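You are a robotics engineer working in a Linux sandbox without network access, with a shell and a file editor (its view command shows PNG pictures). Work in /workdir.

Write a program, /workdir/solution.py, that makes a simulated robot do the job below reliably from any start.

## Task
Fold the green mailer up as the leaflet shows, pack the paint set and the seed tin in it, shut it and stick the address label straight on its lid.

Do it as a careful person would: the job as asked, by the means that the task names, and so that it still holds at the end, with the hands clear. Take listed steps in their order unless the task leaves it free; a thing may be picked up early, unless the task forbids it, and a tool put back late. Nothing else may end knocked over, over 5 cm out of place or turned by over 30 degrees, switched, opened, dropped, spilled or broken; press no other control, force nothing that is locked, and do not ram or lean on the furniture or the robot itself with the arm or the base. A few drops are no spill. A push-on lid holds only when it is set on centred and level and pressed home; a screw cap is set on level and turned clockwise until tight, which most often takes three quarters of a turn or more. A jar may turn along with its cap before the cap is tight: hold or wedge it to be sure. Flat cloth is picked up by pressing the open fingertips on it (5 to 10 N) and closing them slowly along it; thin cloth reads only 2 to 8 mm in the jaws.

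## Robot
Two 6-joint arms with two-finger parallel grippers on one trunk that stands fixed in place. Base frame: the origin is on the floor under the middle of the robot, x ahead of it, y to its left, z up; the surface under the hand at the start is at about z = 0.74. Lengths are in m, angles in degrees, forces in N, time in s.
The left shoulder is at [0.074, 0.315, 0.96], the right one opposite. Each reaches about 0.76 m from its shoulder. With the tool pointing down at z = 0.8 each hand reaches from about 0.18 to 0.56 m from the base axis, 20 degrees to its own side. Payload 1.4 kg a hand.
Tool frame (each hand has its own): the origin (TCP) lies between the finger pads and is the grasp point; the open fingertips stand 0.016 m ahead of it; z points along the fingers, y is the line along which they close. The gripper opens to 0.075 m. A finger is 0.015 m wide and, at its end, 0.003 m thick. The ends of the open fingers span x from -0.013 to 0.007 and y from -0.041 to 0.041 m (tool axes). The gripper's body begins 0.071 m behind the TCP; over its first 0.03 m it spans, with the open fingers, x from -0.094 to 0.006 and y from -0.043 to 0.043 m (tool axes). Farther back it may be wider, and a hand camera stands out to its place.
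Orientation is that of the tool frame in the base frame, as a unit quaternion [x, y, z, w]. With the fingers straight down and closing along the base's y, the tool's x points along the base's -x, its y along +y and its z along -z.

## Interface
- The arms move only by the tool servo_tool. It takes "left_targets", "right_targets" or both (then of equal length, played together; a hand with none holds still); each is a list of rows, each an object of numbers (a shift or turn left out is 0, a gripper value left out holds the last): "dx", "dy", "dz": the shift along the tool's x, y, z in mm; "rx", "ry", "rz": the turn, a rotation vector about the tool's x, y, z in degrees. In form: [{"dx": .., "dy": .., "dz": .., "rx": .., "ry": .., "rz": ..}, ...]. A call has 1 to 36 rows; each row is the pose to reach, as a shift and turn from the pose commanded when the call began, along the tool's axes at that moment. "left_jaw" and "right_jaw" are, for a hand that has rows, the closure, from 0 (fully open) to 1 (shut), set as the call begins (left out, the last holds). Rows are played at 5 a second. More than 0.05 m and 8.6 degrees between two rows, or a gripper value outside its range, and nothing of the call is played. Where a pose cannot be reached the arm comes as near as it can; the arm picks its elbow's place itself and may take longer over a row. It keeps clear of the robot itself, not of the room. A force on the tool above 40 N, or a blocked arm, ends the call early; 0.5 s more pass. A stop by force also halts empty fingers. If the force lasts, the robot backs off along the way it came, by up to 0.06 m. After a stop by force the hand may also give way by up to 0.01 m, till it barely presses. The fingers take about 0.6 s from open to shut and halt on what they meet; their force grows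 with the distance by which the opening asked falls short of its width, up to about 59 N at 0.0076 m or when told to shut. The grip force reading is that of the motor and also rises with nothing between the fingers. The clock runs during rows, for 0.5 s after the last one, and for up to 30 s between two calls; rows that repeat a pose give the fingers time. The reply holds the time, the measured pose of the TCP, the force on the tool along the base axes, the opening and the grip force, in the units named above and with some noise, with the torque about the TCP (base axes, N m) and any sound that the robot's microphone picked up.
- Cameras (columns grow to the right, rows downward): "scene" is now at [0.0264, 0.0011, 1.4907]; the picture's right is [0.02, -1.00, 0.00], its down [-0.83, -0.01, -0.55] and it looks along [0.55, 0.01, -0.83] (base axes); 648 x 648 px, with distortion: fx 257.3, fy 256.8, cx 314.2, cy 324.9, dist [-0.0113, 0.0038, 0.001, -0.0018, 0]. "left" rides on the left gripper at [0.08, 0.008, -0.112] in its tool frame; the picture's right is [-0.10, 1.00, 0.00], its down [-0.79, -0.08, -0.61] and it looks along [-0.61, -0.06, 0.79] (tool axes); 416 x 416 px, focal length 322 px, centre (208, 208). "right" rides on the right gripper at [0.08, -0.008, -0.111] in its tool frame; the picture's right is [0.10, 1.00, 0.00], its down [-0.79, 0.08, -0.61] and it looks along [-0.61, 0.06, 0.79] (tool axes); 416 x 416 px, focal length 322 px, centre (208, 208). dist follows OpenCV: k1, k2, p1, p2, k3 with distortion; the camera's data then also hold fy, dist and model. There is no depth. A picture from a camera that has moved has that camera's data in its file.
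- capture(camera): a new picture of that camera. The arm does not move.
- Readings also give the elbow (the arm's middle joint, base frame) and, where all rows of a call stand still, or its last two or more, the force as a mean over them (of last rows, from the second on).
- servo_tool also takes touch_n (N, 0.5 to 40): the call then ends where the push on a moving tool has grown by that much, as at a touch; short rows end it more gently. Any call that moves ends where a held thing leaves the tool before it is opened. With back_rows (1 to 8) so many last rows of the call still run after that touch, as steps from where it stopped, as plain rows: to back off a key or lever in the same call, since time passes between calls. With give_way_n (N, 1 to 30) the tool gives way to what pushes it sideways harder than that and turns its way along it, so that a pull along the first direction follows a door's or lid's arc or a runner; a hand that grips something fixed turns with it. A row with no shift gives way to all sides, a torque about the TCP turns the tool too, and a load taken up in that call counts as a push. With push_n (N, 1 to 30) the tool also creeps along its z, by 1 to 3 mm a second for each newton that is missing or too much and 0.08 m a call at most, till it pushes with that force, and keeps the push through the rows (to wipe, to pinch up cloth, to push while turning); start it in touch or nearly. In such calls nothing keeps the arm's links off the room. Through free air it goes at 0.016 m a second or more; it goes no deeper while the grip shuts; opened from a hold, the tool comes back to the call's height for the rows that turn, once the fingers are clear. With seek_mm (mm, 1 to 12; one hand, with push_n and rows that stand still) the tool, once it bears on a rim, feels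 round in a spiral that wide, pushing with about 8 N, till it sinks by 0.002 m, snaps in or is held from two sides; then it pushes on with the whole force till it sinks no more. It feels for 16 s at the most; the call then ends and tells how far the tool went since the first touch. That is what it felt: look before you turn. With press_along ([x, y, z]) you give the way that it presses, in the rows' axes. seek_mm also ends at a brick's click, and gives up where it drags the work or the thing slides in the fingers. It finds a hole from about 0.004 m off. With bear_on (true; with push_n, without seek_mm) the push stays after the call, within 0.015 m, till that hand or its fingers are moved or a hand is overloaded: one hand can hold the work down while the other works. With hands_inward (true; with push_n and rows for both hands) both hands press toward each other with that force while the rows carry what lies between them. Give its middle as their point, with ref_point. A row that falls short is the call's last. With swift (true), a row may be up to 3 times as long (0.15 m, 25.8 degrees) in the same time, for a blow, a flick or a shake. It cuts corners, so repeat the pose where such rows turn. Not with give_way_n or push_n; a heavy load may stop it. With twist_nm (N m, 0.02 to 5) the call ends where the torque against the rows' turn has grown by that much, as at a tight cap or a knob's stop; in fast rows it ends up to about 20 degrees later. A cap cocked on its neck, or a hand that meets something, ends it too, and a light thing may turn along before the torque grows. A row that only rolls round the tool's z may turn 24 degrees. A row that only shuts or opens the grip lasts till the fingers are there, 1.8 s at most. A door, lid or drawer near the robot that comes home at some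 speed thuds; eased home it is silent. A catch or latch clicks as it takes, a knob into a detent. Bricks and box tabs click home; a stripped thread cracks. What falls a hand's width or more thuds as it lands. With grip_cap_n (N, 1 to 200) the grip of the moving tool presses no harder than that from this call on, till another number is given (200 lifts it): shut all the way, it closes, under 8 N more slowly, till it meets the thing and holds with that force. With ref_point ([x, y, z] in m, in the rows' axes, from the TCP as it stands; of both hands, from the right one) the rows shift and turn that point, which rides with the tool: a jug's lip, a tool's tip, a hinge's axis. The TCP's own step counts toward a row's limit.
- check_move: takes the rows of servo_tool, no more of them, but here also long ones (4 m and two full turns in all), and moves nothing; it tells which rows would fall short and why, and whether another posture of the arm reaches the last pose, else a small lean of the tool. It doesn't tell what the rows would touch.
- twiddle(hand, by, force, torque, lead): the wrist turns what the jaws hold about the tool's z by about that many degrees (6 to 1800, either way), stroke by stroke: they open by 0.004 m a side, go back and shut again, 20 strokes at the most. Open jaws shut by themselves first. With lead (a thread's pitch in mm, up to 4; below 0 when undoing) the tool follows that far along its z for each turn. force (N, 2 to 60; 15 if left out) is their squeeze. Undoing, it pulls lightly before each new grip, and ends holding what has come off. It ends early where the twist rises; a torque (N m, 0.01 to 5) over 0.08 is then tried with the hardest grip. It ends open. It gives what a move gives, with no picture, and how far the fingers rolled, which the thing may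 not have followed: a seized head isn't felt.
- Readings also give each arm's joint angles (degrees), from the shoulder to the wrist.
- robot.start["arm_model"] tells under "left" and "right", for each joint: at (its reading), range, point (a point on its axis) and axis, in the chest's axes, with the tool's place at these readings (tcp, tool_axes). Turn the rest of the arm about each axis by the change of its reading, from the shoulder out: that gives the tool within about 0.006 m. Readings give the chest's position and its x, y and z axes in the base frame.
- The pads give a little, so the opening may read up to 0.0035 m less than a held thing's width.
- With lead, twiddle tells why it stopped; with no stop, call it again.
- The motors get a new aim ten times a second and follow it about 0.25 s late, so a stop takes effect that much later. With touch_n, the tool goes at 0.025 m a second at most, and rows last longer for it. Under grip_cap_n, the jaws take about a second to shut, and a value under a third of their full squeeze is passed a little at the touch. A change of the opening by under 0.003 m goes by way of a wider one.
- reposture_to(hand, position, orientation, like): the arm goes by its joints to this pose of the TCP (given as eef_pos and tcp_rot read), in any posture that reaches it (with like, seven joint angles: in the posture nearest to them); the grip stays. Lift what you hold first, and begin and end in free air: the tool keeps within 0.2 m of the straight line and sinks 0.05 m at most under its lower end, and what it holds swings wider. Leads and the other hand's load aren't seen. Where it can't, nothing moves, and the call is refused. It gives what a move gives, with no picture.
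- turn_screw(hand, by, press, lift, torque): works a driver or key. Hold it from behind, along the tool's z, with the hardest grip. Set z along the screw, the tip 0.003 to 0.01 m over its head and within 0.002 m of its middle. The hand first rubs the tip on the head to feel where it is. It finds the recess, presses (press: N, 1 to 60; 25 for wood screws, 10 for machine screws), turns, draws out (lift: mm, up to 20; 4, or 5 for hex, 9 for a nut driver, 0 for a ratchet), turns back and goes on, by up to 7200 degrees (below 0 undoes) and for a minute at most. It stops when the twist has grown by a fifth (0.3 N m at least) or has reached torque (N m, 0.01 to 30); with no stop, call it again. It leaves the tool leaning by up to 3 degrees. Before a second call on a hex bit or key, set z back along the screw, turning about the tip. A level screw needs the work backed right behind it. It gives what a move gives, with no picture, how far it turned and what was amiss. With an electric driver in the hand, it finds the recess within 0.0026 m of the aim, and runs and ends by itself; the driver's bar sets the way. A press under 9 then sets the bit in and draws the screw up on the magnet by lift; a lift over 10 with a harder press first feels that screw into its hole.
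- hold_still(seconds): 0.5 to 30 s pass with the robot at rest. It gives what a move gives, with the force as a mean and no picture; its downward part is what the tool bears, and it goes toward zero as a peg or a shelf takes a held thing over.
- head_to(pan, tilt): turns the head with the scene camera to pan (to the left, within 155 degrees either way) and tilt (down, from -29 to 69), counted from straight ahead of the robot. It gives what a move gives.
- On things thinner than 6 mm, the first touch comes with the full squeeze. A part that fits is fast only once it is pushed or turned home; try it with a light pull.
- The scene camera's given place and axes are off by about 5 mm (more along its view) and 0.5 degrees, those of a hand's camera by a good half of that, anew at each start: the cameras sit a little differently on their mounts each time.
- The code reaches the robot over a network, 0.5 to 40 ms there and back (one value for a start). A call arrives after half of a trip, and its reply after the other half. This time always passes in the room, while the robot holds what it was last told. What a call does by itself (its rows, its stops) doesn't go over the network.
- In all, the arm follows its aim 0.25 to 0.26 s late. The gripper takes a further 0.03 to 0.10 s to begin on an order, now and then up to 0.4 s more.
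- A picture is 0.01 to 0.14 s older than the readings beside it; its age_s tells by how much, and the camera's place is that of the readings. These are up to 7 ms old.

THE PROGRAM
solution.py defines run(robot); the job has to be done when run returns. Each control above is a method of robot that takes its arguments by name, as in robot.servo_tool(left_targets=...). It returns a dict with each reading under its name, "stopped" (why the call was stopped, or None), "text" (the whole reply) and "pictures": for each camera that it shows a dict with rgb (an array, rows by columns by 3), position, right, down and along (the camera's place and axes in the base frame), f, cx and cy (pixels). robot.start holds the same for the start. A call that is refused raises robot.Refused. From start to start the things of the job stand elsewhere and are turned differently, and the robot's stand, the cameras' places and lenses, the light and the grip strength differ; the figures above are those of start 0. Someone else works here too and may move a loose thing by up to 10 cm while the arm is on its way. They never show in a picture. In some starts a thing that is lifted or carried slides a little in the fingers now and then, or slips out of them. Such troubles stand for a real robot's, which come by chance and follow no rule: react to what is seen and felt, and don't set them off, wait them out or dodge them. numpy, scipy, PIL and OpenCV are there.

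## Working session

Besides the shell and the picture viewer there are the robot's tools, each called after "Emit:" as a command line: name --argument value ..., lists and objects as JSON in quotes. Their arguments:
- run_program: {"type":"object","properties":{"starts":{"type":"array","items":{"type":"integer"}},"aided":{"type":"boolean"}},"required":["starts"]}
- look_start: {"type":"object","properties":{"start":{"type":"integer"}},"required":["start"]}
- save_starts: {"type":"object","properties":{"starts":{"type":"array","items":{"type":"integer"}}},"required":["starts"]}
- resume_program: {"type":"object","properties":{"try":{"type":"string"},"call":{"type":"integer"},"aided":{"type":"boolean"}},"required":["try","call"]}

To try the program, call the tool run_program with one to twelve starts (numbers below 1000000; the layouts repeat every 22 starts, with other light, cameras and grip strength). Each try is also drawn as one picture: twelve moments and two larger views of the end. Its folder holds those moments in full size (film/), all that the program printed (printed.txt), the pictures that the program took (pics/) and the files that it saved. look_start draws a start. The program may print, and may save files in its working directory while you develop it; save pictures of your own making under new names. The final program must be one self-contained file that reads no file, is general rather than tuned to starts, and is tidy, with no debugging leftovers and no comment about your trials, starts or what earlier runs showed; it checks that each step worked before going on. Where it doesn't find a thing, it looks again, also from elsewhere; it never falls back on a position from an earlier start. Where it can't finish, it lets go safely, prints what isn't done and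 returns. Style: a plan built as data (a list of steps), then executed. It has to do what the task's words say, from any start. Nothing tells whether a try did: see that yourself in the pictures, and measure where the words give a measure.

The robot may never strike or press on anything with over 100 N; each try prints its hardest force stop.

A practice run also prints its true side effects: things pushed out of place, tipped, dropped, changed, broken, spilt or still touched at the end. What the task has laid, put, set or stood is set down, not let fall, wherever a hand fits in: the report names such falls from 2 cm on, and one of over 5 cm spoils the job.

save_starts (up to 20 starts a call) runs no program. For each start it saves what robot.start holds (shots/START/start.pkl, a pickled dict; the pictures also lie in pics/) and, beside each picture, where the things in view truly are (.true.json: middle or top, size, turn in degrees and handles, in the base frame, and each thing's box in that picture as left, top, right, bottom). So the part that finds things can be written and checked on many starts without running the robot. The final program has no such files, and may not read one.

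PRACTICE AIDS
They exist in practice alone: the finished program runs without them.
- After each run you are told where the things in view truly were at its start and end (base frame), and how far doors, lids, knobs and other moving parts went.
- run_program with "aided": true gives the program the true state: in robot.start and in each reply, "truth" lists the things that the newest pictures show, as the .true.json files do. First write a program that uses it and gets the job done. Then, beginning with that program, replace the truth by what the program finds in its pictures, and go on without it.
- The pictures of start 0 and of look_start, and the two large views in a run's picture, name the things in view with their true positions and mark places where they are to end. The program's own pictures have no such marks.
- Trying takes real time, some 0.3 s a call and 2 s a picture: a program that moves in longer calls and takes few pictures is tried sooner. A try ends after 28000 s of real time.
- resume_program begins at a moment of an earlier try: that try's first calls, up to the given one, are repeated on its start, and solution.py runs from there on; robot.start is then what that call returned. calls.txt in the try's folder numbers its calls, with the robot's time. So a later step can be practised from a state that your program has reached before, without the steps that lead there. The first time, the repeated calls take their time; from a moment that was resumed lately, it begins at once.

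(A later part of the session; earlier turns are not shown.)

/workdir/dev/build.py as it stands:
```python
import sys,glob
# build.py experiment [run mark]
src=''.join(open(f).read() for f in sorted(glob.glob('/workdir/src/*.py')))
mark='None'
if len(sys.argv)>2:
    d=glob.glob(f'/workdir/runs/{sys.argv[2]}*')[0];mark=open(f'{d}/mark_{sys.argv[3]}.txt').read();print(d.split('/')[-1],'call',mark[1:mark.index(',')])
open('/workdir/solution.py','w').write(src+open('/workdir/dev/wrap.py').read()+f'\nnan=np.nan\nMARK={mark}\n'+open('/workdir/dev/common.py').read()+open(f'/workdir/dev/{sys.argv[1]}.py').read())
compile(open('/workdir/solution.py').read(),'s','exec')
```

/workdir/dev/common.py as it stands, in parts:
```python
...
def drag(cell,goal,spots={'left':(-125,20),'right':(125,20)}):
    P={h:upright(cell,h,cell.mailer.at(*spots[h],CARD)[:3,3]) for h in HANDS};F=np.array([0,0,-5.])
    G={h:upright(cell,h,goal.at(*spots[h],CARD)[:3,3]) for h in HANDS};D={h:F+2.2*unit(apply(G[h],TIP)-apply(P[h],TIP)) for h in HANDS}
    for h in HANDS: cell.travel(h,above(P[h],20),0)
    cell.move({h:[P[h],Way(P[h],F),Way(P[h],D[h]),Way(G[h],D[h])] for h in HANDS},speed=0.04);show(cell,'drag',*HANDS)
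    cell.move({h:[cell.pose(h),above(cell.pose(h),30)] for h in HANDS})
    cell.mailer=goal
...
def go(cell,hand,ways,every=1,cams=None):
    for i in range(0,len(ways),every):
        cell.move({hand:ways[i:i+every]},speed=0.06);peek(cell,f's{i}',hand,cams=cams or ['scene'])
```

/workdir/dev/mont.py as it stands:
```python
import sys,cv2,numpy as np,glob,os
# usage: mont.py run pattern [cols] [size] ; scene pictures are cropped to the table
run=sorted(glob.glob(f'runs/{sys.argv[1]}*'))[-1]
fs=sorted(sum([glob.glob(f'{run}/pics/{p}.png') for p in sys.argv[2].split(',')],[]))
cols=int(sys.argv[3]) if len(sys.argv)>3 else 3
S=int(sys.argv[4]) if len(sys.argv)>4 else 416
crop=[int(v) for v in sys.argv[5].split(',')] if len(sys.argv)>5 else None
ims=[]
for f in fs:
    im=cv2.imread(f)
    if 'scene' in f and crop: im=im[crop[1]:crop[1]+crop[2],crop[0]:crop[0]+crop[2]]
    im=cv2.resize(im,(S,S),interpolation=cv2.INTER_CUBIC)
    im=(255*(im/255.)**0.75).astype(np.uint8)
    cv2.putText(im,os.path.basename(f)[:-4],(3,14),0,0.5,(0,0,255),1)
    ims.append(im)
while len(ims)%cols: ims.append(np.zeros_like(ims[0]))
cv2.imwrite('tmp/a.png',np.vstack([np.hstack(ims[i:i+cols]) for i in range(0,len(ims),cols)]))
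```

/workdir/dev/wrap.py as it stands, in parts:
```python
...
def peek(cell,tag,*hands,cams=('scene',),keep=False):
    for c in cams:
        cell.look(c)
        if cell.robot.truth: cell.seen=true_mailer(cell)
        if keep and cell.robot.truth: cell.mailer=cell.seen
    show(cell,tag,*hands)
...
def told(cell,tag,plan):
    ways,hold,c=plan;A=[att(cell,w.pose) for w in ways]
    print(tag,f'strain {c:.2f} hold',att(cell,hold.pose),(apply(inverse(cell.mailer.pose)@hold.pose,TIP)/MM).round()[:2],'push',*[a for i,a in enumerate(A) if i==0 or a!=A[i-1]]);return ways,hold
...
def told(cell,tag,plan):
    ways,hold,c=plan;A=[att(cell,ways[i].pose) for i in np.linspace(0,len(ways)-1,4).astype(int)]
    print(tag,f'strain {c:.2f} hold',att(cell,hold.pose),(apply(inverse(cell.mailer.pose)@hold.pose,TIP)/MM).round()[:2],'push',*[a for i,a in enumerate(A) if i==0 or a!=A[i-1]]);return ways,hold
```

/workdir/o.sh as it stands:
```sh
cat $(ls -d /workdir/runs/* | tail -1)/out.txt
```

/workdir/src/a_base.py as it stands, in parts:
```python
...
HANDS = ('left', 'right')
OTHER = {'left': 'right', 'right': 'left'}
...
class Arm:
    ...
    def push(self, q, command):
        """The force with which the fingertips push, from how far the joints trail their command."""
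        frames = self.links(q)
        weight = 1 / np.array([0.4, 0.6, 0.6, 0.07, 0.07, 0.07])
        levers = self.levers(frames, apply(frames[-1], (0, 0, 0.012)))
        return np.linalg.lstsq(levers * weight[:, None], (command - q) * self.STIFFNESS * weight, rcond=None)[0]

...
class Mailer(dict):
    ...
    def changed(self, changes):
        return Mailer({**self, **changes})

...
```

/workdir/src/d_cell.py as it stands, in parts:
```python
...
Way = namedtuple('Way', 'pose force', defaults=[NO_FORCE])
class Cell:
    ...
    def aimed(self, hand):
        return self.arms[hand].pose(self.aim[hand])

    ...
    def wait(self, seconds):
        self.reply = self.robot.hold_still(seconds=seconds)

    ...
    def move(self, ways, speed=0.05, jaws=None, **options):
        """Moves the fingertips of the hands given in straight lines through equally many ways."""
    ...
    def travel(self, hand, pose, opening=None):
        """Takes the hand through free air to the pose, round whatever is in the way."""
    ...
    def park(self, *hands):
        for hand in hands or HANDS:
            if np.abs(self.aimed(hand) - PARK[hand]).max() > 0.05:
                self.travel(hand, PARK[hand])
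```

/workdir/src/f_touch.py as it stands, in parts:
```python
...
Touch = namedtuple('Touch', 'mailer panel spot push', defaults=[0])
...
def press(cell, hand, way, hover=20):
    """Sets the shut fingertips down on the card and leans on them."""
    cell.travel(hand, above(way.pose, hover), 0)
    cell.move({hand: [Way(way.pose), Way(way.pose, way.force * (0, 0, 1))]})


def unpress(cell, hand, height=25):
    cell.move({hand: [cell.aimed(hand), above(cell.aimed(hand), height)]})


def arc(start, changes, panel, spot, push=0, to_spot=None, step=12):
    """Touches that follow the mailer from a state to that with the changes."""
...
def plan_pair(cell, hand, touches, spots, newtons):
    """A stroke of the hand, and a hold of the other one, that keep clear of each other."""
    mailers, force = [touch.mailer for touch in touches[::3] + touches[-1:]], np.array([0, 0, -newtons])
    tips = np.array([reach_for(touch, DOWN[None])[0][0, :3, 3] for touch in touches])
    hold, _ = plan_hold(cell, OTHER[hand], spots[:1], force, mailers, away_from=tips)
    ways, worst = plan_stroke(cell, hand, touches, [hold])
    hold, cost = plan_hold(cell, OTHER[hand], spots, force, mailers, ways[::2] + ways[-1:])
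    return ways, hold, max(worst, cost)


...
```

```bash
cd /workdir && sh o.sh; python3 dev/mont.py 027 '*scene' 4 340 170,130,300
```

```text
151 #101 drag l[-123,-28,5] e[1,2,0] F[-0.1,-2.8,-4.9] w0 r[125,-22,5] e[-1,1,1] F[0.1,-2.4,-5.7] w0 M(352,27,-91) 
153 #104 dragged M(352,27,-91) 
prise strain 0.37 hold [lean10@-90 cam@-135] [ 50. 187.] push [lean13@-128 cam@-89]
167 #115 a1 l[-110,190,8] e[11,-2,3] F[9.5,0.4,-0.7] w31 M(352,27,-92) 
168 #118 a15 l[-107,191,21] e[9,-1,8] F[10.1,0.6,-0.5] w31 M(352,26,-92) Lw=15
170 #121 a23 l[-104,190,28] e[8,-1,3] F[10.1,0.1,-1.4] w31 M(352,26,-92) Lw=24
171 #124 a25 l[-103,190,29] e[6,-1,-1] F[10.0,-0.0,-1.8] w31 M(352,26,-92) Lw=26
172 #127 a25 l[-103,190,30] e[6,-1,-2] F[10.1,-0.2,-1.6] w31 M(352,26,-92) Lw=26
174 #130 off l[-143,189,23] e[1,0,-1] F[0.0,0.1,0.4] w30 M(352,26,-92) Lw=9
178 #137 a2 l[-115,189,9] e[11,0,4] F[3.8,0.2,-0.6] w30 M(352,26,-92) Lw=8
179 #140 a15 l[-112,190,20] e[11,0,7] F[4.0,0.8,-0.1] w30 M(352,26,-92) Lw=20
180 #143 a26 l[-108,189,30] e[12,0,6] F[4.1,0.7,-0.6] w30 M(352,26,-92) Lw=32
182 #146 a36 l[-102,189,38] e[13,0,5] F[4.0,0.6,-1.1] w30 M(352,26,-92) Lw=43
183 #149 a40 l[-98,189,41] e[12,-1,1] F[4.1,0.5,-1.0] w30 M(352,26,-92) Lw=49
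184 #152 a43 l[-95,189,44] e[12,-1,0] F[3.9,0.2,-1.0] w30 M(352,26,-92) Lw=53
184 #155 a46 l[-89,189,46] e[15,-1,1] F[3.5,0.2,-1.0] w30 M(352,26,-92) Lw=60
185 #158 a47 l[-86,189,46] e[16,-1,0] F[3.3,0.1,-0.8] w30 M(352,26,-92) Lw=64
186 #161 a47 l[-83,189,46] e[19,-1,-1] F[2.9,-0.2,-0.4] w30 M(352,26,-92) Lw=68
187 #164 a49 l[-80,189,48] e[21,-1,0] F[2.9,0.0,-0.5] w30 M(352,26,-92) Lw=71
188 #167 off l[-130,188,49] e[-1,-2,-2] F[0.1,0.2,0.4] w30 M(352,26,-92) Lw=34
203 #175 drag l[-128,53,4] e[-1,-6,0] F[-0.0,3.0,-5.8] w0 r[127,58,5] e[4,-8,0] F[-0.3,3.5,-6.4] w0 M(383,25,-91) Lw=34
205 #178 dragged M(384,25,-91) Lw=34
205 #178 == prised M(384,25,-91) Lw=34
rear strain 0.04 hold [lean10@180 cam@15] [ 30. -85.] push [lean30@180 cam@-0] [lean50@180 cam@-0] [lean60@180 cam@-0]
223 #187 s0 l[-123,189,6] e[-5,2,1] F[1.2,-0.1,-0.9] w0 M(384,25,-91) Lw=34
226 #190 s2 l[-109,172,78] e[2,-2,-1] F[0.3,-0.2,0.8] w0 M(383,25,-91,t8) F=8 B=4 Lw=58
228 #193 s4 l[-109,126,160] e[2,-3,2] F[0.5,-0.2,0.4] w0 M(384,25,-91) Lw=34
230 #196 s6 l[-107,55,218] e[4,-2,3] F[-0.5,-0.2,0.2] w0 M(384,25,-91) Lw=34
232 #199 s8 l[-110,15,233] e[0,0,0] F[0.2,0.5,-0.1] w0 M(384,25,-91) Lw=34
234 #202 s10 l[-107,99,187] e[0,-1,0] F[0.2,0.5,-0.1] w0 M(384,25,-91) Lw=34
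236 #205 s12 l[-104,160,113] e[0,0,0] F[-0.1,-0.6,0.1] w0 M(384,25,-91) Lw=34
238 #208 s14 l[-101,178,68] e[0,1,-1] F[-0.4,-1.2,0.2] w0 M(384,25,-91) Lw=34
238 #208 == reared M(384,25,-91) Lw=34
```

View /workdir/tmp/a.png

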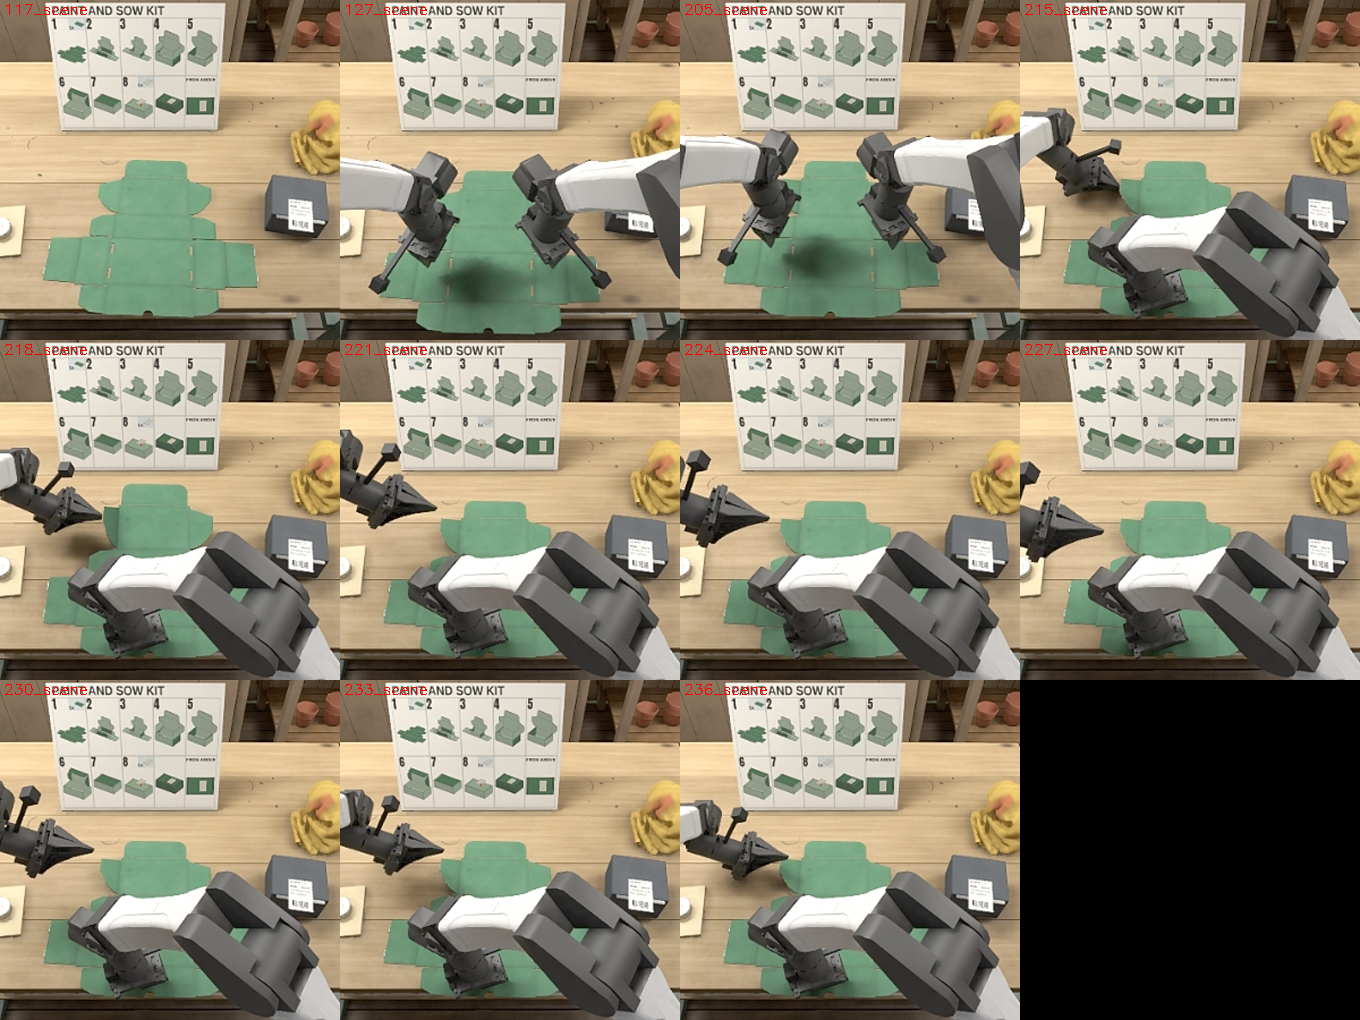

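```bash
cd /workdir && cat >> dev/common.py <<'E'
def settle(cell,hand,most,rounds=3):
    for _ in range(rounds):
        f=cell.push(hand);f=f*min(1,most/np.linalg.norm(f))
        cell.move({hand:[Way(cell.aimed(hand),f)]})
E
cat > dev/f4.py <<'E'
def main(cell):
    m=cell.mailer;W='left lid wing';FW='front wall';BW='back wall'
    a=m.changed({W:45,'rear':6,FW:6,BW:3,'lid':1})
    up=arc(a,{'rear':65,FW:65,BW:5,'lid':3},'lid',(-62,187,0),1)
    down=arc(up[-1].mailer,{'rear':12,FW:12,BW:0,'lid':0},'lid',(-62,187,0),0)
    entry=[Touch(m,None,(-155,187,20)),Touch(m,None,(-150,187,0),1),Touch(m.changed({W:45}),None,(-105,187,0),1)]
    back=arc(m.changed({W:45,BW:22,'lid':2,FW:31}),{BW:100,'lid':5},'lid',(-62,187,0),(1.5,1.1))
    back+=arc(back[-1].mailer,{BW:54,'lid':0},'lid',(-62,187,0),(1.1,0),(-62,187,15))
    back+=[Touch(back[-1].mailer,'lid',(-150,187,15))]
    touches=entry+up+down
    ways,hold=told(cell,'rear',plan_pair(cell,'left',touches,[(0,-88),(-30,-88),(30,-88)],12))
    press(cell,'right',hold);cell.travel('left',ways[0].pose,0)
    go(cell,'left',ways[1:],3)
    ways,hold=told(cell,'back',plan_pair(cell,'left',back,[(20,0),(50,0),(20,-20),(50,-20)],12))
    unpress(cell,'right',40);cell.mailer=down[-1].mailer.changed({FW:31});peek(cell,'free')
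    press(cell,'right',hold,40);peek(cell,'held')
    go(cell,'left',ways,3);peek(cell,'end',keep=True)
    mark(cell,'backed')
    m=cell.mailer
    t=[Touch(m,None,(-40,-135,25)),Touch(m,FW,(-40,-105,10))]+arc(m,{FW:158},FW,(-40,-105,0),(2,3))
    n=len(t);t+=arc(t[-1].mailer,{FW:90},FW,(-40,-105,0),(3,0),(-40,-105,8))+[Touch(m.changed({FW:90}),FW,(-40,-140,15))]
    ways,hold=told(cell,'front',plan_pair(cell,'left',t,[(50,30),(30,30),(70,30)],12))
    unpress(cell,'right');press(cell,'right',hold);cell.travel('left',ways[0].pose,0)
    go(cell,'left',ways[1:n],3,['left']);settle(cell,'left',6);peek(cell,'settled',*HANDS,cams=['left'])
    go(cell,'left',ways[n:],3,['left']);peek(cell,'end',cams=['left'],keep=True)
    unpress(cell,'right');cell.park();peek(cell,'end',keep=True)
    mark(cell,'fronted')
E
python3 dev/build.py f4 027 prised && python3 dev/fake.py | grep -v ' #[0-9]* '
```

```text
027_start16 call 178
   way3 0.8 [lean70@-169 cam@-83] J5:17 Lw#22:4 ap98 sag7
   way14 0.6 [lean70@-169 cam@-77] J5:17 Lw#14:6 ap101 sag0
rear strain 1.19 hold [lean10@180 cam@-0] [ 30. -88.] push [lean50@-165 cam@-85] [lean80@-158 cam@-66] [lean60@180 cam@-74] [lean70@-169 cam@-77]
   way0 0.6 [lean80@-169 cam@-81] J5:10 Lw#7:10 ap128 sag8
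back strain 0.81 hold [lean20@-120 cam@-2] [ 50. -20.] push [lean80@-169 cam@-81] [lean60@180 cam@-74] [lean60@-167 cam@-68]
   way1 0.9 [lean40@-36 cam@-158] J4:30 F#13:3 ap74 sag0
   way2 1.3 [lean40@-36 cam@-158] J4:30 F#13:1 ap68 sag9
front strain 3.37 hold [lean20@30 cam@-2] [70. 30.] push [lean30@-22 cam@-161] [lean30@-112 cam@177] [lean40@-108 cam@176] [lean30@-112 cam@177]
 cpu 20
```

```bash
cd /workdir && python3 - <<'E'
p='dev/f4.py';s=open(p).read()
s=s.replace("{'rear':65,FW:65,","{'rear':80,FW:80,").replace("FW:31","FW:41")
s=s.replace("t=[Touch(m,None,(-40,-135,25)),Touch(m,FW,(-40,-105,10))]+arc(m,{FW:158},FW,(-40,-105,0),(2,3))",
"t=[Touch(m,None,(-40,-125,22))]+arc(m,{FW:70},FW,(-40,-110,0),(0,3),(-40,-105,0))[:-1]+arc(m.changed({FW:70}),{FW:158},FW,(-40,-105,0),3)")
open(p,'w').write(s)
E
python3 dev/build.py f4 027 prised && python3 dev/fake.py | grep -v ' #[0-9]* '
```

```text
027_start16 call 178
   way3 0.8 [lean70@-169 cam@-83] J5:17 Lw#22:4 ap119 sag7
   way17 0.6 [lean70@-169 cam@-77] J5:17 Lw#14:6 ap121 sag0
rear strain 1.19 hold [lean20@-120 cam@-16] [ 30. -88.] push [lean50@-165 cam@-85] [lean80@-158 cam@-63] [lean60@180 cam@-74] [lean70@-169 cam@-77]
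   way0 0.6 [lean80@-169 cam@-81] J5:10 Lw#7:10 ap128 sag8
back strain 0.81 hold [lean20@-120 cam@-2] [ 50. -20.] push [lean80@-169 cam@-81] [lean60@180 cam@-74] [lean60@-167 cam@-68]
front strain 0.91 hold [lean20@30 cam@-2] [70. 30.] push [lean20@-150 cam@178] [lean30@-112 cam@177] [lean40@-108 cam@176] [lean30@-112 cam@177]
 cpu 20
```

Emit:
resume_program --try "027_start16" --call 178 --aided true

```text
start 16: the program ran to its end; ended at 281 s after 55 calls; force stops 0; side effects: kit box is still touched; picture: runs/028_start16/film.png
truly, at the start (base frame, m): green mailer middle [0.44, 0.021, 0.741], turned -94.0 degrees; paint set middle [0.459, 0.448, 0.758], turned 6.0 degrees; green mailer inside top [0.444, 0.021, 0.743], turned -94.0 degrees; seed tin middle [0.468, 0.358, 0.758], turned 6.0 degrees; address label middle [0.467, -0.293, 0.815], turned -100.0 degrees; green mailer left front ear middle [0.36, 0.141, 0.741], turned to -0.0 degrees (shut 90.0, open 0.0); green mailer left wall top middle [0.45, 0.181, 0.741], turned to 0.0 degrees (shut 90.0, open 0.0); green mailer left inner wall middle [0.452, 0.215, 0.741], turned to 0.0 degrees (shut 90.0, open 0.0); green mailer left outer wall middle [0.447, 0.146, 0.741], turned to -0.0 degrees (shut 90.0, open 0.0); green mailer front wall middle [0.352, 0.026, 0.741], turned to 0.0 degrees (shut 90.0, open 0.0); green mailer left back ear middle [0.533, 0.13, 0.741], turned to 0.0 degrees (shut 90.0, open 0.0); label feeder middle [0.511, -0.301, 0.777], turned -100.0 degrees; gift board middle [0.464, 0.4, 0.744], turned 6.0 degrees; green mailer back wall middle [0.528, 0.016, 0.741], turned to -0.0 degrees (shut 90.0, open 0.0); green mailer right inner wall middle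 [0.428, -0.173, 0.741], turned to 0.0 degrees (shut 90.0, open 0.0); green mailer right front ear middle [0.346, -0.088, 0.741], turned to -0.0 degrees (shut 90.0, open 0.0)
truly, at the end (base frame, m): green mailer middle [0.391, 0.014, 0.741], turned -94.0 degrees; paint set middle [0.459, 0.448, 0.758], turned 6.0 degrees; green mailer inside top [0.395, 0.013, 0.743], turned -94.0 degrees; seed tin middle [0.468, 0.358, 0.758], turned 6.0 degrees; green mailer right outer wall middle [0.382, -0.111, 0.742], turned to 0.5 degrees (shut 90.0, open 0.0); green mailer right back ear middle [0.461, -0.107, 0.762], turned to 0.1 degrees (shut 90.0, open 0.0); green mailer left lid wing middle [0.532, 0.105, 0.832], turned to 33.8 degrees (shut 90.0, open 0.0); green mailer back wall middle [0.471, 0.008, 0.763], turned to 42.9 degrees (shut 90.0, open 0.0); green mailer right wall top middle [0.379, -0.146, 0.742], turned to 0.2 degrees (shut 90.0, open 0.0); green mailer left back ear middle [0.478, 0.122, 0.762], turned to 0.0 degrees (shut 90.0, open 0.0); green mailer right front ear middle [0.297, -0.095, 0.748], turned to 0.5 degrees (shut 90.0, open 0.0); green mailer right inner wall middle [0.377, -0.18, 0.743], turned to -0.0 degrees (shut 90.0, open 0.0); green mailer right lid wing middle [0.526, -0.102, 0.823], turned to 0.1 degrees (shut 90.0, open 0.0); green mailer front wall middle [0.304, 0.02, 0.748], turned to 11.6 degrees (shut 90.0, open 0.0); green mailer lid middle [0.533, 0.003, 0.822], turned to 0.8 degrees (shut 90.0, open 0.0); green mailer left inner wall middle [0.405, 0.207, 0.742], turned to -0.0 degrees (shut 90.0, open 0.0)
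truly, parts that move: green mailer left front ear turns from 90 (shut) to 0 (open) degrees: -0 at the start, -0 to 0.1 on the way, 0.1 at the end; green mailer left wall top turns from 90 (shut) to 0 (open) degrees: 0 at the start, 0 to 0.3 on the way, 0.2 at the end; green mailer left inner wall turns from 90 (shut) to 0 (open) degrees: 0 at the start, 0 to 0 on the way, -0 at the end; green mailer left outer wall turns from 90 (shut) to 0 (open) degrees: -0 at the start, -0 to 0.1 on the way, 0 at the end; green mailer front wall turns from 90 (shut) to 0 (open) degrees: 0 at the start, -0.1 to 32.5 on the way, 11.6 at the end; green mailer left back ear turns from 90 (shut) to 0 (open) degrees: 0 at the start, 0 to 0 on the way, 0 at the end; green mailer back wall turns from 90 (shut) to 0 (open) degrees: -0 at the start, -0 to 74.9 on the way, 42.9 at the end; green mailer right inner wall turns from 90 (shut) to 0 (open) degrees: 0 at the start, 0 to 0 on the way, -0 at the end
```

```bash
cd /workdir && sh o.sh; python3 dev/mont.py 028 '2[1-9]?_scene,3??_scene' 5 280 170,110,320
```

```text
   way3 0.8 [lean70@-169 cam@-83] J5:17 Lw#22:4 ap119 sag7
   way17 0.6 [lean70@-169 cam@-77] J5:17 Lw#14:6 ap121 sag0
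rear strain 1.19 hold [lean20@-120 cam@-16] [ 30. -88.] push [lean50@-165 cam@-85] [lean80@-158 cam@-63] [lean60@180 cam@-74] [lean70@-169 cam@-77]
222 #187 s0 l[-67,192,15] e[-5,4,-1] F[1.0,-1.3,0.4] w0 M(385,20,-93,t3) F=3 Lw=39
225 #190 s3 l[-65,143,146] e[-3,2,0] F[1.1,-0.7,1.0] w0 M(374,20,-93,t31) F=13 B=7 lid=3 Lw=34
228 #193 s6 l[-65,30,233] e[-3,4,2] F[1.7,-1.7,-0.7] w0 M(346,21,-93,t62) F=30 B=9 lid=4 Lw=34
231 #196 s9 l[-63,32,227] e[-1,1,-2] F[0.2,-0.5,0.2] w0 M(344,20,-93,t64) F=32 B=6 lid=4 Lw=34
234 #199 s12 l[-62,154,125] e[0,2,-5] F[-1.4,-2.4,-0.2] w0 M(375,20,-93,t30) F=27 B=4 lid=3 Lw=34
237 #202 s15 l[-63,185,32] e[-1,0,-1] F[0.4,0.3,0.1] w0 M(382,20,-93,t10) F=10 Lw=35
   way0 0.6 [lean80@-169 cam@-81] J5:10 Lw#7:10 ap128 sag8
back strain 0.81 hold [lean20@-120 cam@-2] [ 50. -20.] push [lean80@-169 cam@-81] [lean60@180 cam@-74] [lean60@-167 cam@-68]
246 #205 free M(381,20,-93,t10) F=11 Lw=36
250 #210 held M(383,19,-94) F=12 B=12 lid=6 Lw=40
253 #213 s0 l[-64,159,76] e[-2,-1,-8] F[0.3,-1.3,2.0] w0 M(383,19,-94) F=12 B=37 lid=8 Lw=35
256 #216 s3 l[-66,93,122] e[-4,3,-7] F[0.9,-1.8,1.2] w0 M(383,19,-94) F=12 lid=7 Lw=34
258 #219 s6 l[-64,39,125] e[-2,3,-6] F[0.6,-1.4,0.8] w0 M(383,19,-94) F=12 lid=7 Lw=45
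260 #222 s9 l[-61,132,112] e[1,1,0] F[-0.3,-0.4,0.2] w0 M(383,19,-94) F=12 B=61 lid=3 Lw=34
263 #225 s12 l[-148,146,96] e[2,-1,-1] F[-0.8,-0.9,0.3] w0 M(383,19,-94) F=12 B=43 Lw=34
263 #226 end M(383,19,-94) F=12 B=43 Lw=34
263 #226 == backed M(383,19,-94) F=12 B=43 Lw=34
   way2 2.7 [lean60@-167 cam@-68] J3:20 Lfe#23:-6 ap127 sag2
   way3 1.3 [lean20@-120 cam@178] J3:34 stand#30:1 ap90 sag8
front strain 6.11 hold [lean10@-0 cam@-15] [70. 30.] push [lean60@-167 cam@-84] [lean30@-135 cam@162] [lean40@-144 cam@173]
[('main', 1071), ('travel', 693), ('play', 614)] Trouble("left hand would fall short: row 28, 29 (row 28: the arm would meet the robot's body; short by 0.024 m and 2.0 degrees; no clear posture reaches the last pose from here; it does with the tool turned by [-9.0, 5.0, -11.0] degrees about the base axes)")
```

View /workdir/tmp/a.png

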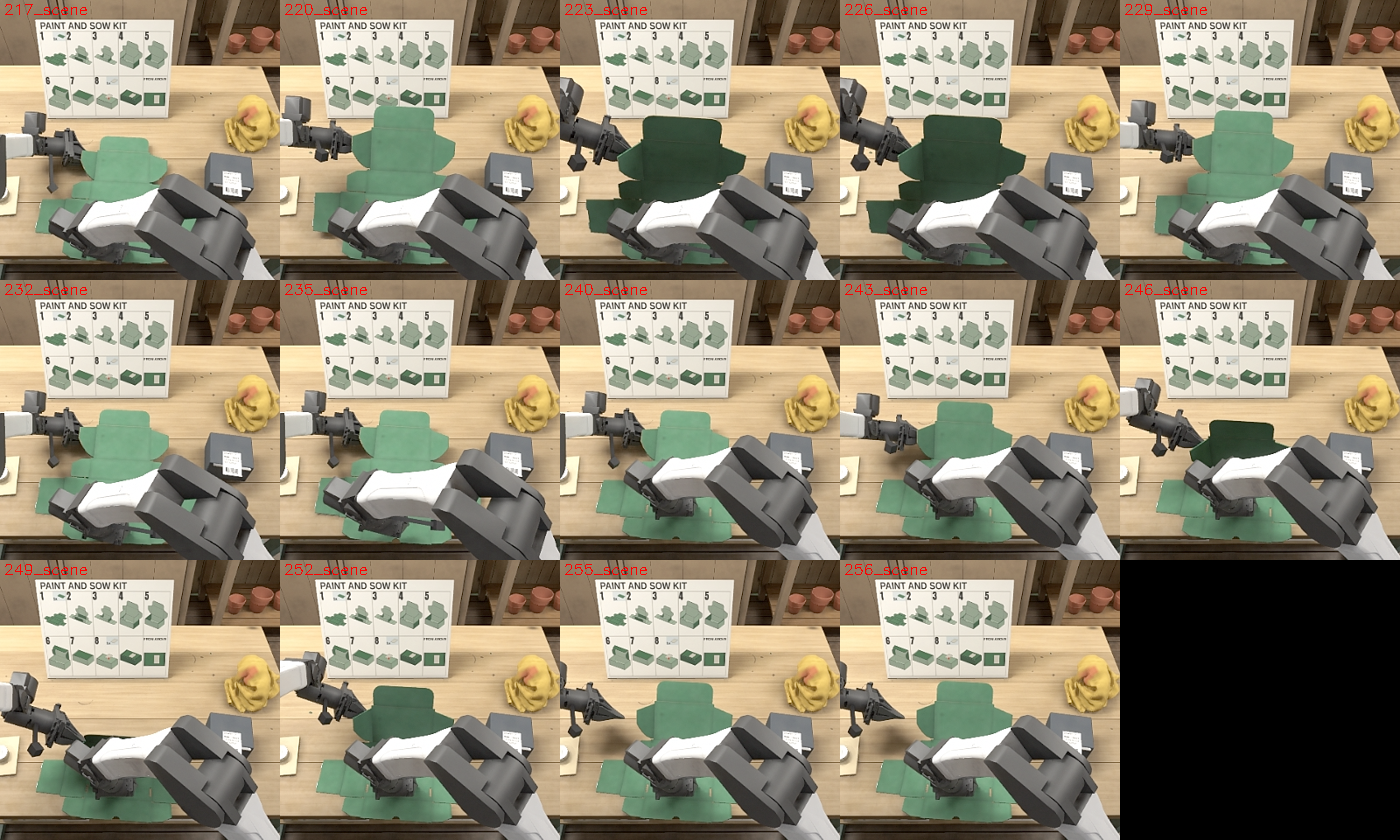

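```bash
cd /workdir && python3 - <<'E'
p='dev/f4.py';s=open(p).read()
s=s.replace("{'rear':80,FW:80,BW:5,'lid':3}","{'rear':72,FW:72,BW:8,'lid':4}").replace("FW:41","FW:37").replace("[(0,-88),(-30,-88),(30,-88)]","[(0,-73),(-30,-73),(30,-73)]")
s=s.replace("def main(cell):\n","def main(cell):\n    drag(cell,cell.mailer.changed(dict(x=420,yaw=-90)));peek(cell,'dragged',keep=True)\n")
s=s.replace("go(cell,'left',ways[1:],3)","go(cell,'left',ways[1:],5)").replace("go(cell,'left',ways,3)","go(cell,'left',ways,8)")
open(p,'w').write(s)
E
python3 dev/build.py f4 027 prised
```

```text
027_start16 call 178
```

Emit:
resume_program --try "027_start16" --call 178 --aided true

```text
start 16: the program ran to its end; ended at 331 s after 99 calls; force stops 0; side effects: none; picture: runs/029_start16/film.png
truly, at the start (base frame, m): green mailer middle [0.44, 0.021, 0.741], turned -94.0 degrees; paint set middle [0.459, 0.448, 0.758], turned 6.0 degrees; green mailer inside top [0.444, 0.021, 0.743], turned -94.0 degrees; seed tin middle [0.468, 0.358, 0.758], turned 6.0 degrees; address label middle [0.467, -0.293, 0.815], turned -100.0 degrees; green mailer left front ear middle [0.36, 0.141, 0.741], turned to -0.0 degrees (shut 90.0, open 0.0); green mailer left wall top middle [0.45, 0.181, 0.741], turned to 0.0 degrees (shut 90.0, open 0.0); green mailer left inner wall middle [0.452, 0.215, 0.741], turned to 0.0 degrees (shut 90.0, open 0.0); green mailer left outer wall middle [0.447, 0.146, 0.741], turned to -0.0 degrees (shut 90.0, open 0.0); green mailer front wall middle [0.352, 0.026, 0.741], turned to 0.0 degrees (shut 90.0, open 0.0); green mailer left back ear middle [0.533, 0.13, 0.741], turned to 0.0 degrees (shut 90.0, open 0.0); label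 feeder middle [0.511, -0.301, 0.777], turned -100.0 degrees; gift board middle [0.464, 0.4, 0.744], turned 6.0 degrees; green mailer back wall middle [0.528, 0.016, 0.741], turned to -0.0 degrees (shut 90.0, open 0.0); green mailer right inner wall middle [0.428, -0.173, 0.741], turned to 0.0 degrees (shut 90.0, open 0.0); green mailer right front ear middle [0.346, -0.088, 0.741], turned to -0.0 degrees (shut 90.0, open 0.0)
truly, at the end (base frame, m): green mailer middle [0.458, 0.007, 0.742], turned -118.0 degrees; paint set middle [0.459, 0.448, 0.758], turned 6.0 degrees; green mailer inside top [0.461, 0.005, 0.743], turned -118.0 degrees; seed tin middle [0.468, 0.358, 0.758], turned 6.0 degrees; address label middle [0.467, -0.293, 0.815], turned -100.0 degrees; gift board middle [0.464, 0.4, 0.744], turned 6.0 degrees; label feeder middle [0.511, -0.301, 0.777], turned -100.0 degrees
truly, parts that move: green mailer left front ear turns from 90 (shut) to 0 (open) degrees: -0 at the start, -0 to -0 on the way, 0 at the end; green mailer left wall top turns from 90 (shut) to 0 (open) degrees: 0 at the start, 0 to 0.3 on the way, 0.2 at the end; green mailer left inner wall turns from 90 (shut) to 0 (open) degrees: 0 at the start, 0 to 0 on the way, -0 at the end; green mailer left outer wall turns from 90 (shut) to 0 (open) degrees: -0 at the start, -0.1 to 1.7 on the way, -0 at the end; green mailer front wall turns from 90 (shut) to 0 (open) degrees: 0 at the start, 0 to 75.6 on the way, 40.4 at the end; green mailer left back ear turns from 90 (shut) to 0 (open) degrees: 0 at the start, 0 to 0 on the way, 0 at the end; green mailer back wall turns from 90 (shut) to 0 (open) degrees: -0 at the start, -0.3 to 9.2 on the way, 0 at the end; green mailer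 right inner wall turns from 90 (shut) to 0 (open) degrees: 0 at the start, 0 to 0 on the way, -0 at the end
```

```bash
cd /workdir && sh o.sh
```

```text
210 #184 drag l[-127,49,5] e[-1,-5,0] F[0.1,2.7,-5.7] w0 r[128,50,5] e[3,-7,0] F[-0.5,3.5,-6.5] w0 M(409,25,-91) Lw=34
212 #187 dragged M(409,25,-91) Lw=34
   way3 0.9 [lean70@-169 cam@-83] J5:17 Lw#22:4 ap76 sag7
   way16 0.6 [lean70@-169 cam@-77] J5:17 Lw#14:6 ap79 sag0
rear strain 1.19 hold [lean20@-150 cam@14] [ 30. -73.] push [lean50@-150 cam@-70] [lean80@-158 cam@-63] [lean60@180 cam@-74] [lean70@-169 cam@-77]
232 #196 s0 l[-68,165,106] e[-6,2,-5] F[1.8,-0.3,1.5] w0 M(407,19,-94,t22) F=22 B=8 lid=4 Lw=35
237 #199 s5 l[-66,11,233] e[-4,4,-4] F[1.2,-0.8,0.3] w0 M(372,20,-96,t73) F=73 B=7 lid=4 Lw=34
242 #202 s10 l[-62,176,80] e[0,1,0] F[-0.2,-0.5,-0.5] w0 M(409,16,-96,t21) F=21 Lw=34
244 #205 s15 l[-63,187,30] e[-1,1,-2] F[0.2,-0.0,0.0] w0 M(410,16,-96,t19) F=19 Lw=34
   way0 0.6 [lean80@-169 cam@-81] J5:10 Lw#7:10 ap164 sag8
   hold7 2.8 [lean30@-135 cam@-135] J6:21 lid#21:-7 ap76 sag48
back strain 0.82 hold [lean30@-135 cam@-135] [ 50. -20.] push [lean80@-169 cam@-81] [lean60@180 cam@-74] [lean60@-167 cam@-60]
251 #208 free M(412,15,-96,t7) F=26 Lw=35
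263 #215 held M(414,12,-98) F=26 B=9 lid=3 Lw=41
269 #218 s0 l[-61,31,129] e[1,-4,-2] F[0.4,0.2,-0.5] w0 M(415,11,-99) F=26 Lw=45
274 #221 s8 l[-150,148,101] e[0,1,4] F[0.0,0.0,-0.4] w0 M(415,11,-99) F=26 Lw=34
274 #222 end M(415,11,-99) F=26 Lw=34
274 #222 == backed M(415,11,-99) F=26 Lw=34
front strain 1.32 hold [lean20@30 cam@-2] [70. 30.] push [lean20@-120 cam@178] [lean40@-108 cam@176]
302 #237 s0 l[-38,-99,26] e[2,6,5] F[0.3,0.8,-0.1] w0 M(415,10,-99) F=42 Lw=34
304 #240 s3 l[-44,-74,48] e[-4,4,3] F[1.2,2.7,0.7] w0 M(422,13,-103) F=63 Lw=34
305 #243 s6 l[-50,-54,45] e[-10,-3,-5] F[1.2,2.4,0.3] w0 M(433,14,-109) F=68 Lw=34
306 #246 s9 l[-51,-36,28] e[-11,-11,-11] F[1.0,3.2,-1.4] w0 M(440,13,-113) F=71 Lw=34
307 #249 s12 l[-51,-34,17] e[-11,-15,-15] F[0.7,2.5,-0.8] w0 M(442,13,-114) F=70 Lw=34
309 #256 settled l[-45,-21,29] e[-5,-2,-3] F[3.5,3.6,2.4] w0 r[71,36,3] e[1,7,-3] F[-0.2,-0.6,-11.8] w0 M(450,12,-118,t2) F=76 Lw=34
311 #259 s0 l[-49,-43,37] e[-9,-6,-9] F[0.6,0.7,1.5] w0 M(450,12,-118) F=58 Lw=34
312 #262 s3 l[-39,-66,53] e[1,3,3] F[0.0,0.5,-0.8] w0 M(450,12,-118) F=40 Lw=34
313 #265 s6 l[-41,-91,80] e[0,-1,0] F[-0.1,0.4,-0.6] w0 M(450,12,-118) F=40 Lw=34
313 #266 end M(450,12,-118) F=40 Lw=34
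331 #277 end M(450,12,-118) F=40 Lw=34
331 #277 == fronted M(450,12,-118) F=40 Lw=34
```

```bash
cd /workdir && sed -i 's/for touch in touches\[::3\] + touches\[-1:\]\]/for touch in touches]/' src/f_touch.py && cat > dev/f5.py <<'E'
W='left lid wing';FW='front wall';BW='back wall'
def stroke(cell,tag,hand,t,n,spots,N=12,cams=None,wait=0,most=6,every=4):
    cams=cams or [hand]
    ways,hold=told(cell,tag,plan_pair(cell,hand,t,spots,N))
    press(cell,OTHER[hand],hold);cell.travel(hand,ways[0].pose,0)
    go(cell,hand,ways[1:n],every,cams);settle(cell,hand,most);peek(cell,'settled',*HANDS,cams=cams)
    if wait: cell.wait(wait);peek(cell,'waited',hand,cams=cams)
    go(cell,hand,ways[n:],9,cams);peek(cell,'end',cams=cams,keep=True)
    unpress(cell,OTHER[hand])
def main(cell):
    unpress(cell,'right');cell.mailer[BW]=45
    m=cell.mailer;x=-25
    t=[Touch(m,None,(x,-128,12))]+arc(m,{FW:70},FW,(x,-110,0),(0,3),(x,-105,0))[:-1]+arc(m.changed({FW:70}),{FW:158},FW,(x,-105,0),3)
    n=len(t);t+=arc(t[-1].mailer,{FW:90},FW,(x,-105,0),(3,0),(x,-105,8))+[Touch(m.changed({FW:90}),FW,(x,-140,15))]
    stroke(cell,'front','left',t,n,[(20,35),(30,35)],14)
    mark(cell,'fronted')
    m=cell.mailer
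    t=[Touch(m,'lid',(-150,187,15)),Touch(m,'lid',(-62,187,15))]+arc(m,{BW:100,'lid':5},'lid',(-62,187,0),(0,1.1))[:-1]+arc(m.changed({BW:100,'lid':5}),{BW:145},'lid',(-62,187,0),1.1,(-20,160,0))
    n=len(t);t+=arc(t[-1].mailer,{BW:80,'lid':0},'lid',(-20,160,0),(1,0),(-62,187,10))+[Touch(m.changed({BW:80}),'lid',(-150,187,15))]
    stroke(cell,'back','left',t,n,[(185,0),(170,0)],14,cams=['left','scene'])
    cell.park();peek(cell,'end',keep=True)
    mark(cell,'walls')
E
python3 dev/build.py f5 029 backed && python3 dev/fake.py | grep -v ' #[0-9]* '
```

```text
029_start16 call 222
   hold0 0.7 [lean20@-30 cam@-30] J4:65 base#5:12 ap36 sag80
front strain 1.44 hold [lean20@-30 cam@-30] [30. 35.] push [lean20@-120 cam@178] [lean50@-105 cam@-162] [lean60@-116 cam@-169] [lean50@-120 cam@-162]
back strain 0.38 hold [lean40@18 cam@-22] [170.   0.] push [lean60@-154 cam@-45] [lean50@-180 cam@-70] [lean60@-167 cam@-68]
 cpu 21
```

Emit:
resume_program --try "029_start16" --call 222 --aided true

```text
start 16: the program ran to its end; ended at 372 s after 78 calls; force stops 0; side effects: none; picture: runs/030_start16/film.png
truly, at the start (base frame, m): green mailer middle [0.44, 0.021, 0.741], turned -94.0 degrees; paint set middle [0.459, 0.448, 0.758], turned 6.0 degrees; green mailer inside top [0.444, 0.021, 0.743], turned -94.0 degrees; seed tin middle [0.468, 0.358, 0.758], turned 6.0 degrees; address label middle [0.467, -0.293, 0.815], turned -100.0 degrees; green mailer left front ear middle [0.36, 0.141, 0.741], turned to -0.0 degrees (shut 90.0, open 0.0); green mailer left wall top middle [0.45, 0.181, 0.741], turned to 0.0 degrees (shut 90.0, open 0.0); green mailer left inner wall middle [0.452, 0.215, 0.741], turned to 0.0 degrees (shut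 90.0, open 0.0); green mailer left outer wall middle [0.447, 0.146, 0.741], turned to -0.0 degrees (shut 90.0, open 0.0); green mailer front wall middle [0.352, 0.026, 0.741], turned to 0.0 degrees (shut 90.0, open 0.0); green mailer left back ear middle [0.533, 0.13, 0.741], turned to 0.0 degrees (shut 90.0, open 0.0); label feeder middle [0.511, -0.301, 0.777], turned -100.0 degrees; gift board middle [0.464, 0.4, 0.744], turned 6.0 degrees; green mailer back wall middle [0.528, 0.016, 0.741], turned to -0.0 degrees (shut 90.0, open 0.0); green mailer right inner wall middle [0.428, -0.173, 0.741], turned to 0.0 degrees (shut 90.0, open 0.0); green mailer right front ear middle [0.346, -0.088, 0.741], turned to -0.0 degrees (shut 90.0, open 0.0)
truly, at the end (base frame, m): green mailer middle [0.437, 0.0, 0.742], turned -104.0 degrees; paint set middle [0.459, 0.448, 0.758], turned 6.0 degrees; green mailer inside top [0.441, -0.001, 0.743], turned -104.0 degrees; seed tin middle [0.468, 0.358, 0.758], turned 6.0 degrees; address label middle [0.467, -0.293, 0.815], turned -100.0 degrees; gift board middle [0.464, 0.4, 0.744], turned 6.0 degrees; label feeder middle [0.511, -0.301, 0.777], turned -100.0 degrees
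truly, parts that move: green mailer left front ear turns from 90 (shut) to 0 (open) degrees: -0 at the start, -12 to -0 on the way, -0.7 at the end; green mailer left wall top turns from 90 (shut) to 0 (open) degrees: 0 at the start, -0.9 to 0.3 on the way, 0.1 at the end; green mailer left inner wall turns from 90 (shut) to 0 (open) degrees: 0 at the start, -0.7 to 0.3 on the way, 0.3 at the end; green mailer left outer wall turns from 90 (shut) to 0 (open) degrees: -0 at the start, -2.8 to 1.7 on the way, -0 at the end; green mailer front wall turns from 90 (shut) to 0 (open) degrees: 0 at the start, 0 to 140.7 on the way, 77.6 at the end; green mailer left back ear turns from 90 (shut) to 0 (open) degrees: 0 at the start, 0 to 0.2 on the way, 0.2 at the end; green mailer back wall turns from 90 (shut) to 0 (open) degrees: -0 at the start, -0.3 to 9.2 on the way, -0.3 at the end; green mailer right inner wall turns from 90 (shut) to 0 (open) degrees: 0 at the start, -0.1 to 8 on the way, 0.5 at the end
```

```bash
cd /workdir && sh o.sh
```

```text
   hold0 0.7 [lean20@-30 cam@-30] J4:65 base#5:12 ap36 sag80
front strain 1.44 hold [lean20@-30 cam@-30] [30. 35.] push [lean20@-120 cam@178] [lean50@-105 cam@-162] [lean60@-116 cam@-169] [lean50@-120 cam@-162]
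303 #235 s0 l[-22,-90,38] e[3,7,6] F[-0.1,0.9,1.3] w0 M(415,10,-99) F=54 Lw=34
305 #238 s4 l[-22,-62,50] e[3,-1,0] F[-0.4,3.8,-0.3] w0 M(415,11,-99) F=87 Lw=34
307 #241 s8 l[-22,-29,37] e[3,-3,-2] F[-0.6,2.9,-1.9] w0 M(415,11,-99) F=132 Lw=34
308 #244 s12 l[-22,-25,33] e[3,-5,0] F[1.2,7.1,-6.4] w0 M(416,10,-99) F=138 Lfe=-6 Lw=34 Rfe=-6
310 #251 settled l[-22,-20,33] e[3,-1,0] F[-0.2,5.4,-4.0] w0 r[35,33,2] e[5,-2,-5] F[-0.1,-0.2,-14.1] w0 M(418,10,-100) F=141 Lfe=-12 Lw=34 Rfe=-12
313 #254 s0 l[-25,-90,80] e[0,0,0] F[-0.1,-0.1,-0.1] w0 M(418,10,-100) F=78 Lw=34
313 #255 end M(418,10,-100) F=78 Lw=34
316 #257 == fronted M(418,10,-100) F=78 Lw=34
   way1 2.7 [lean70@-158 cam@-65] J3:13 table#21:-6 ap260 sag0
   way2 1.1 [lean70@-158 cam@-65] J3:19 Lw#14:2 ap254 sag0
back strain 3.18 hold [lean40@18 cam@-22] [170.   0.] push [lean70@-146 cam@-58] [lean70@-169 cam@-72] [lean50@-180 cam@-70] [lean50@-165 cam@-75]
341 #267 s0 l[-63,174,86] e[-1,2,1] F[0.1,-0.7,-0.0] w0 M(427,-3,-104,t18) F=78 B=2 Lo=-3 Lw=35 Rt=8 Ri=8
345 #271 s4 l[-61,88,152] e[1,-2,1] F[0.1,0.3,-0.2] w0 M(429,5,-104) F=78 Lw=34
348 #275 s8 l[-51,-17,125] e[1,-4,-4] F[-0.5,-0.2,0.0] w0 M(429,5,-104) F=78 Lw=34
350 #279 s12 l[-21,-44,60] e[-1,-3,-7] F[-0.4,-0.1,-0.0] w0 M(429,5,-104) F=78 Lw=34
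352 #287 settled l[-20,-42,69] e[0,-1,2] F[0.9,0.7,-0.3] w0 r[174,-2,6] e[4,-2,-2] F[-0.8,0.1,-15.4] w0 M(429,5,-104) F=78 Lw=34
358 #291 s0 l[-149,67,156] e[1,1,0] F[-0.3,0.1,0.2] w0 M(429,5,-104) F=78 Lw=34
358 #293 end M(429,5,-104) F=78 Lw=34
372 #300 end M(429,5,-104) F=78 Lw=34
372 #300 == walls M(429,5,-104) F=78 Lw=34
```

```bash
cd /workdir && python3 - <<'E'
s=open('dev/f5.py').read()
open('dev/common.py','a').write(s[:s.index('def main')])
E
cat > dev/f6.py <<'E'
def main(cell):
    m=cell.mailer;x=-25
    t=[Touch(m,FW,(x,-105,15))]+arc(m,{FW:134},FW,(x,-105,0),(0,3))
    ways,hold=told(cell,'front',plan_pair(cell,'left',t,[(20,35),(30,35)],14))
    press(cell,'right',hold);cell.travel('left',ways[0].pose,0)
    for T in (0.5,10,30,60):
        cell.move({'left':ways[1:]});peek(cell,'in','left',cams=['left'])
        for k in range(max(1,int(T//30))): cell.wait(min(T,30))
        peek(cell,f'{T}s','left',cams=['left'])
        cell.move({'left':ways[::-1]});peek(cell,'out',cams=['left'],keep=True)
        if cell.mailer[FW]>88: break
    cell.wait(30);peek(cell,'30s',cams=['left'],keep=True)
    mark(cell,'crept')
    m=cell.mailer;E='left front ear';S=(-130,-78,0)
    t=[Touch(m,E,(-130,-78,15))]+arc(m,{E:160},E,S,1.4);n=len(t)
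    t+=arc(t[-1].mailer,{E:80},E,S,0,(-130,-78,6))+[Touch(m.changed({E:80}),E,(-130,-135,10))]
    unpress(cell,'right')
    stroke(cell,'ear','left',t,n,[(20,20),(40,20),(30,0)],14,every=3,most=3)
    mark(cell,'ear')
E
python3 dev/build.py f6 030 fronted && python3 dev/fake.py | grep -v ' #[0-9]* '
```

```text
030_start16 call 257
front strain 0.41 hold [lean30@45 cam@28] [30. 35.] push [lean30@-112 cam@177] [lean40@-108 cam@176]
ear strain 0.21 hold [lean20@-150 cam@-118] [30.  0.] push [lean50@-135 cam@-35] [lean60@-167 cam@-76] [lean50@-180 cam@-90]
 cpu 16
```

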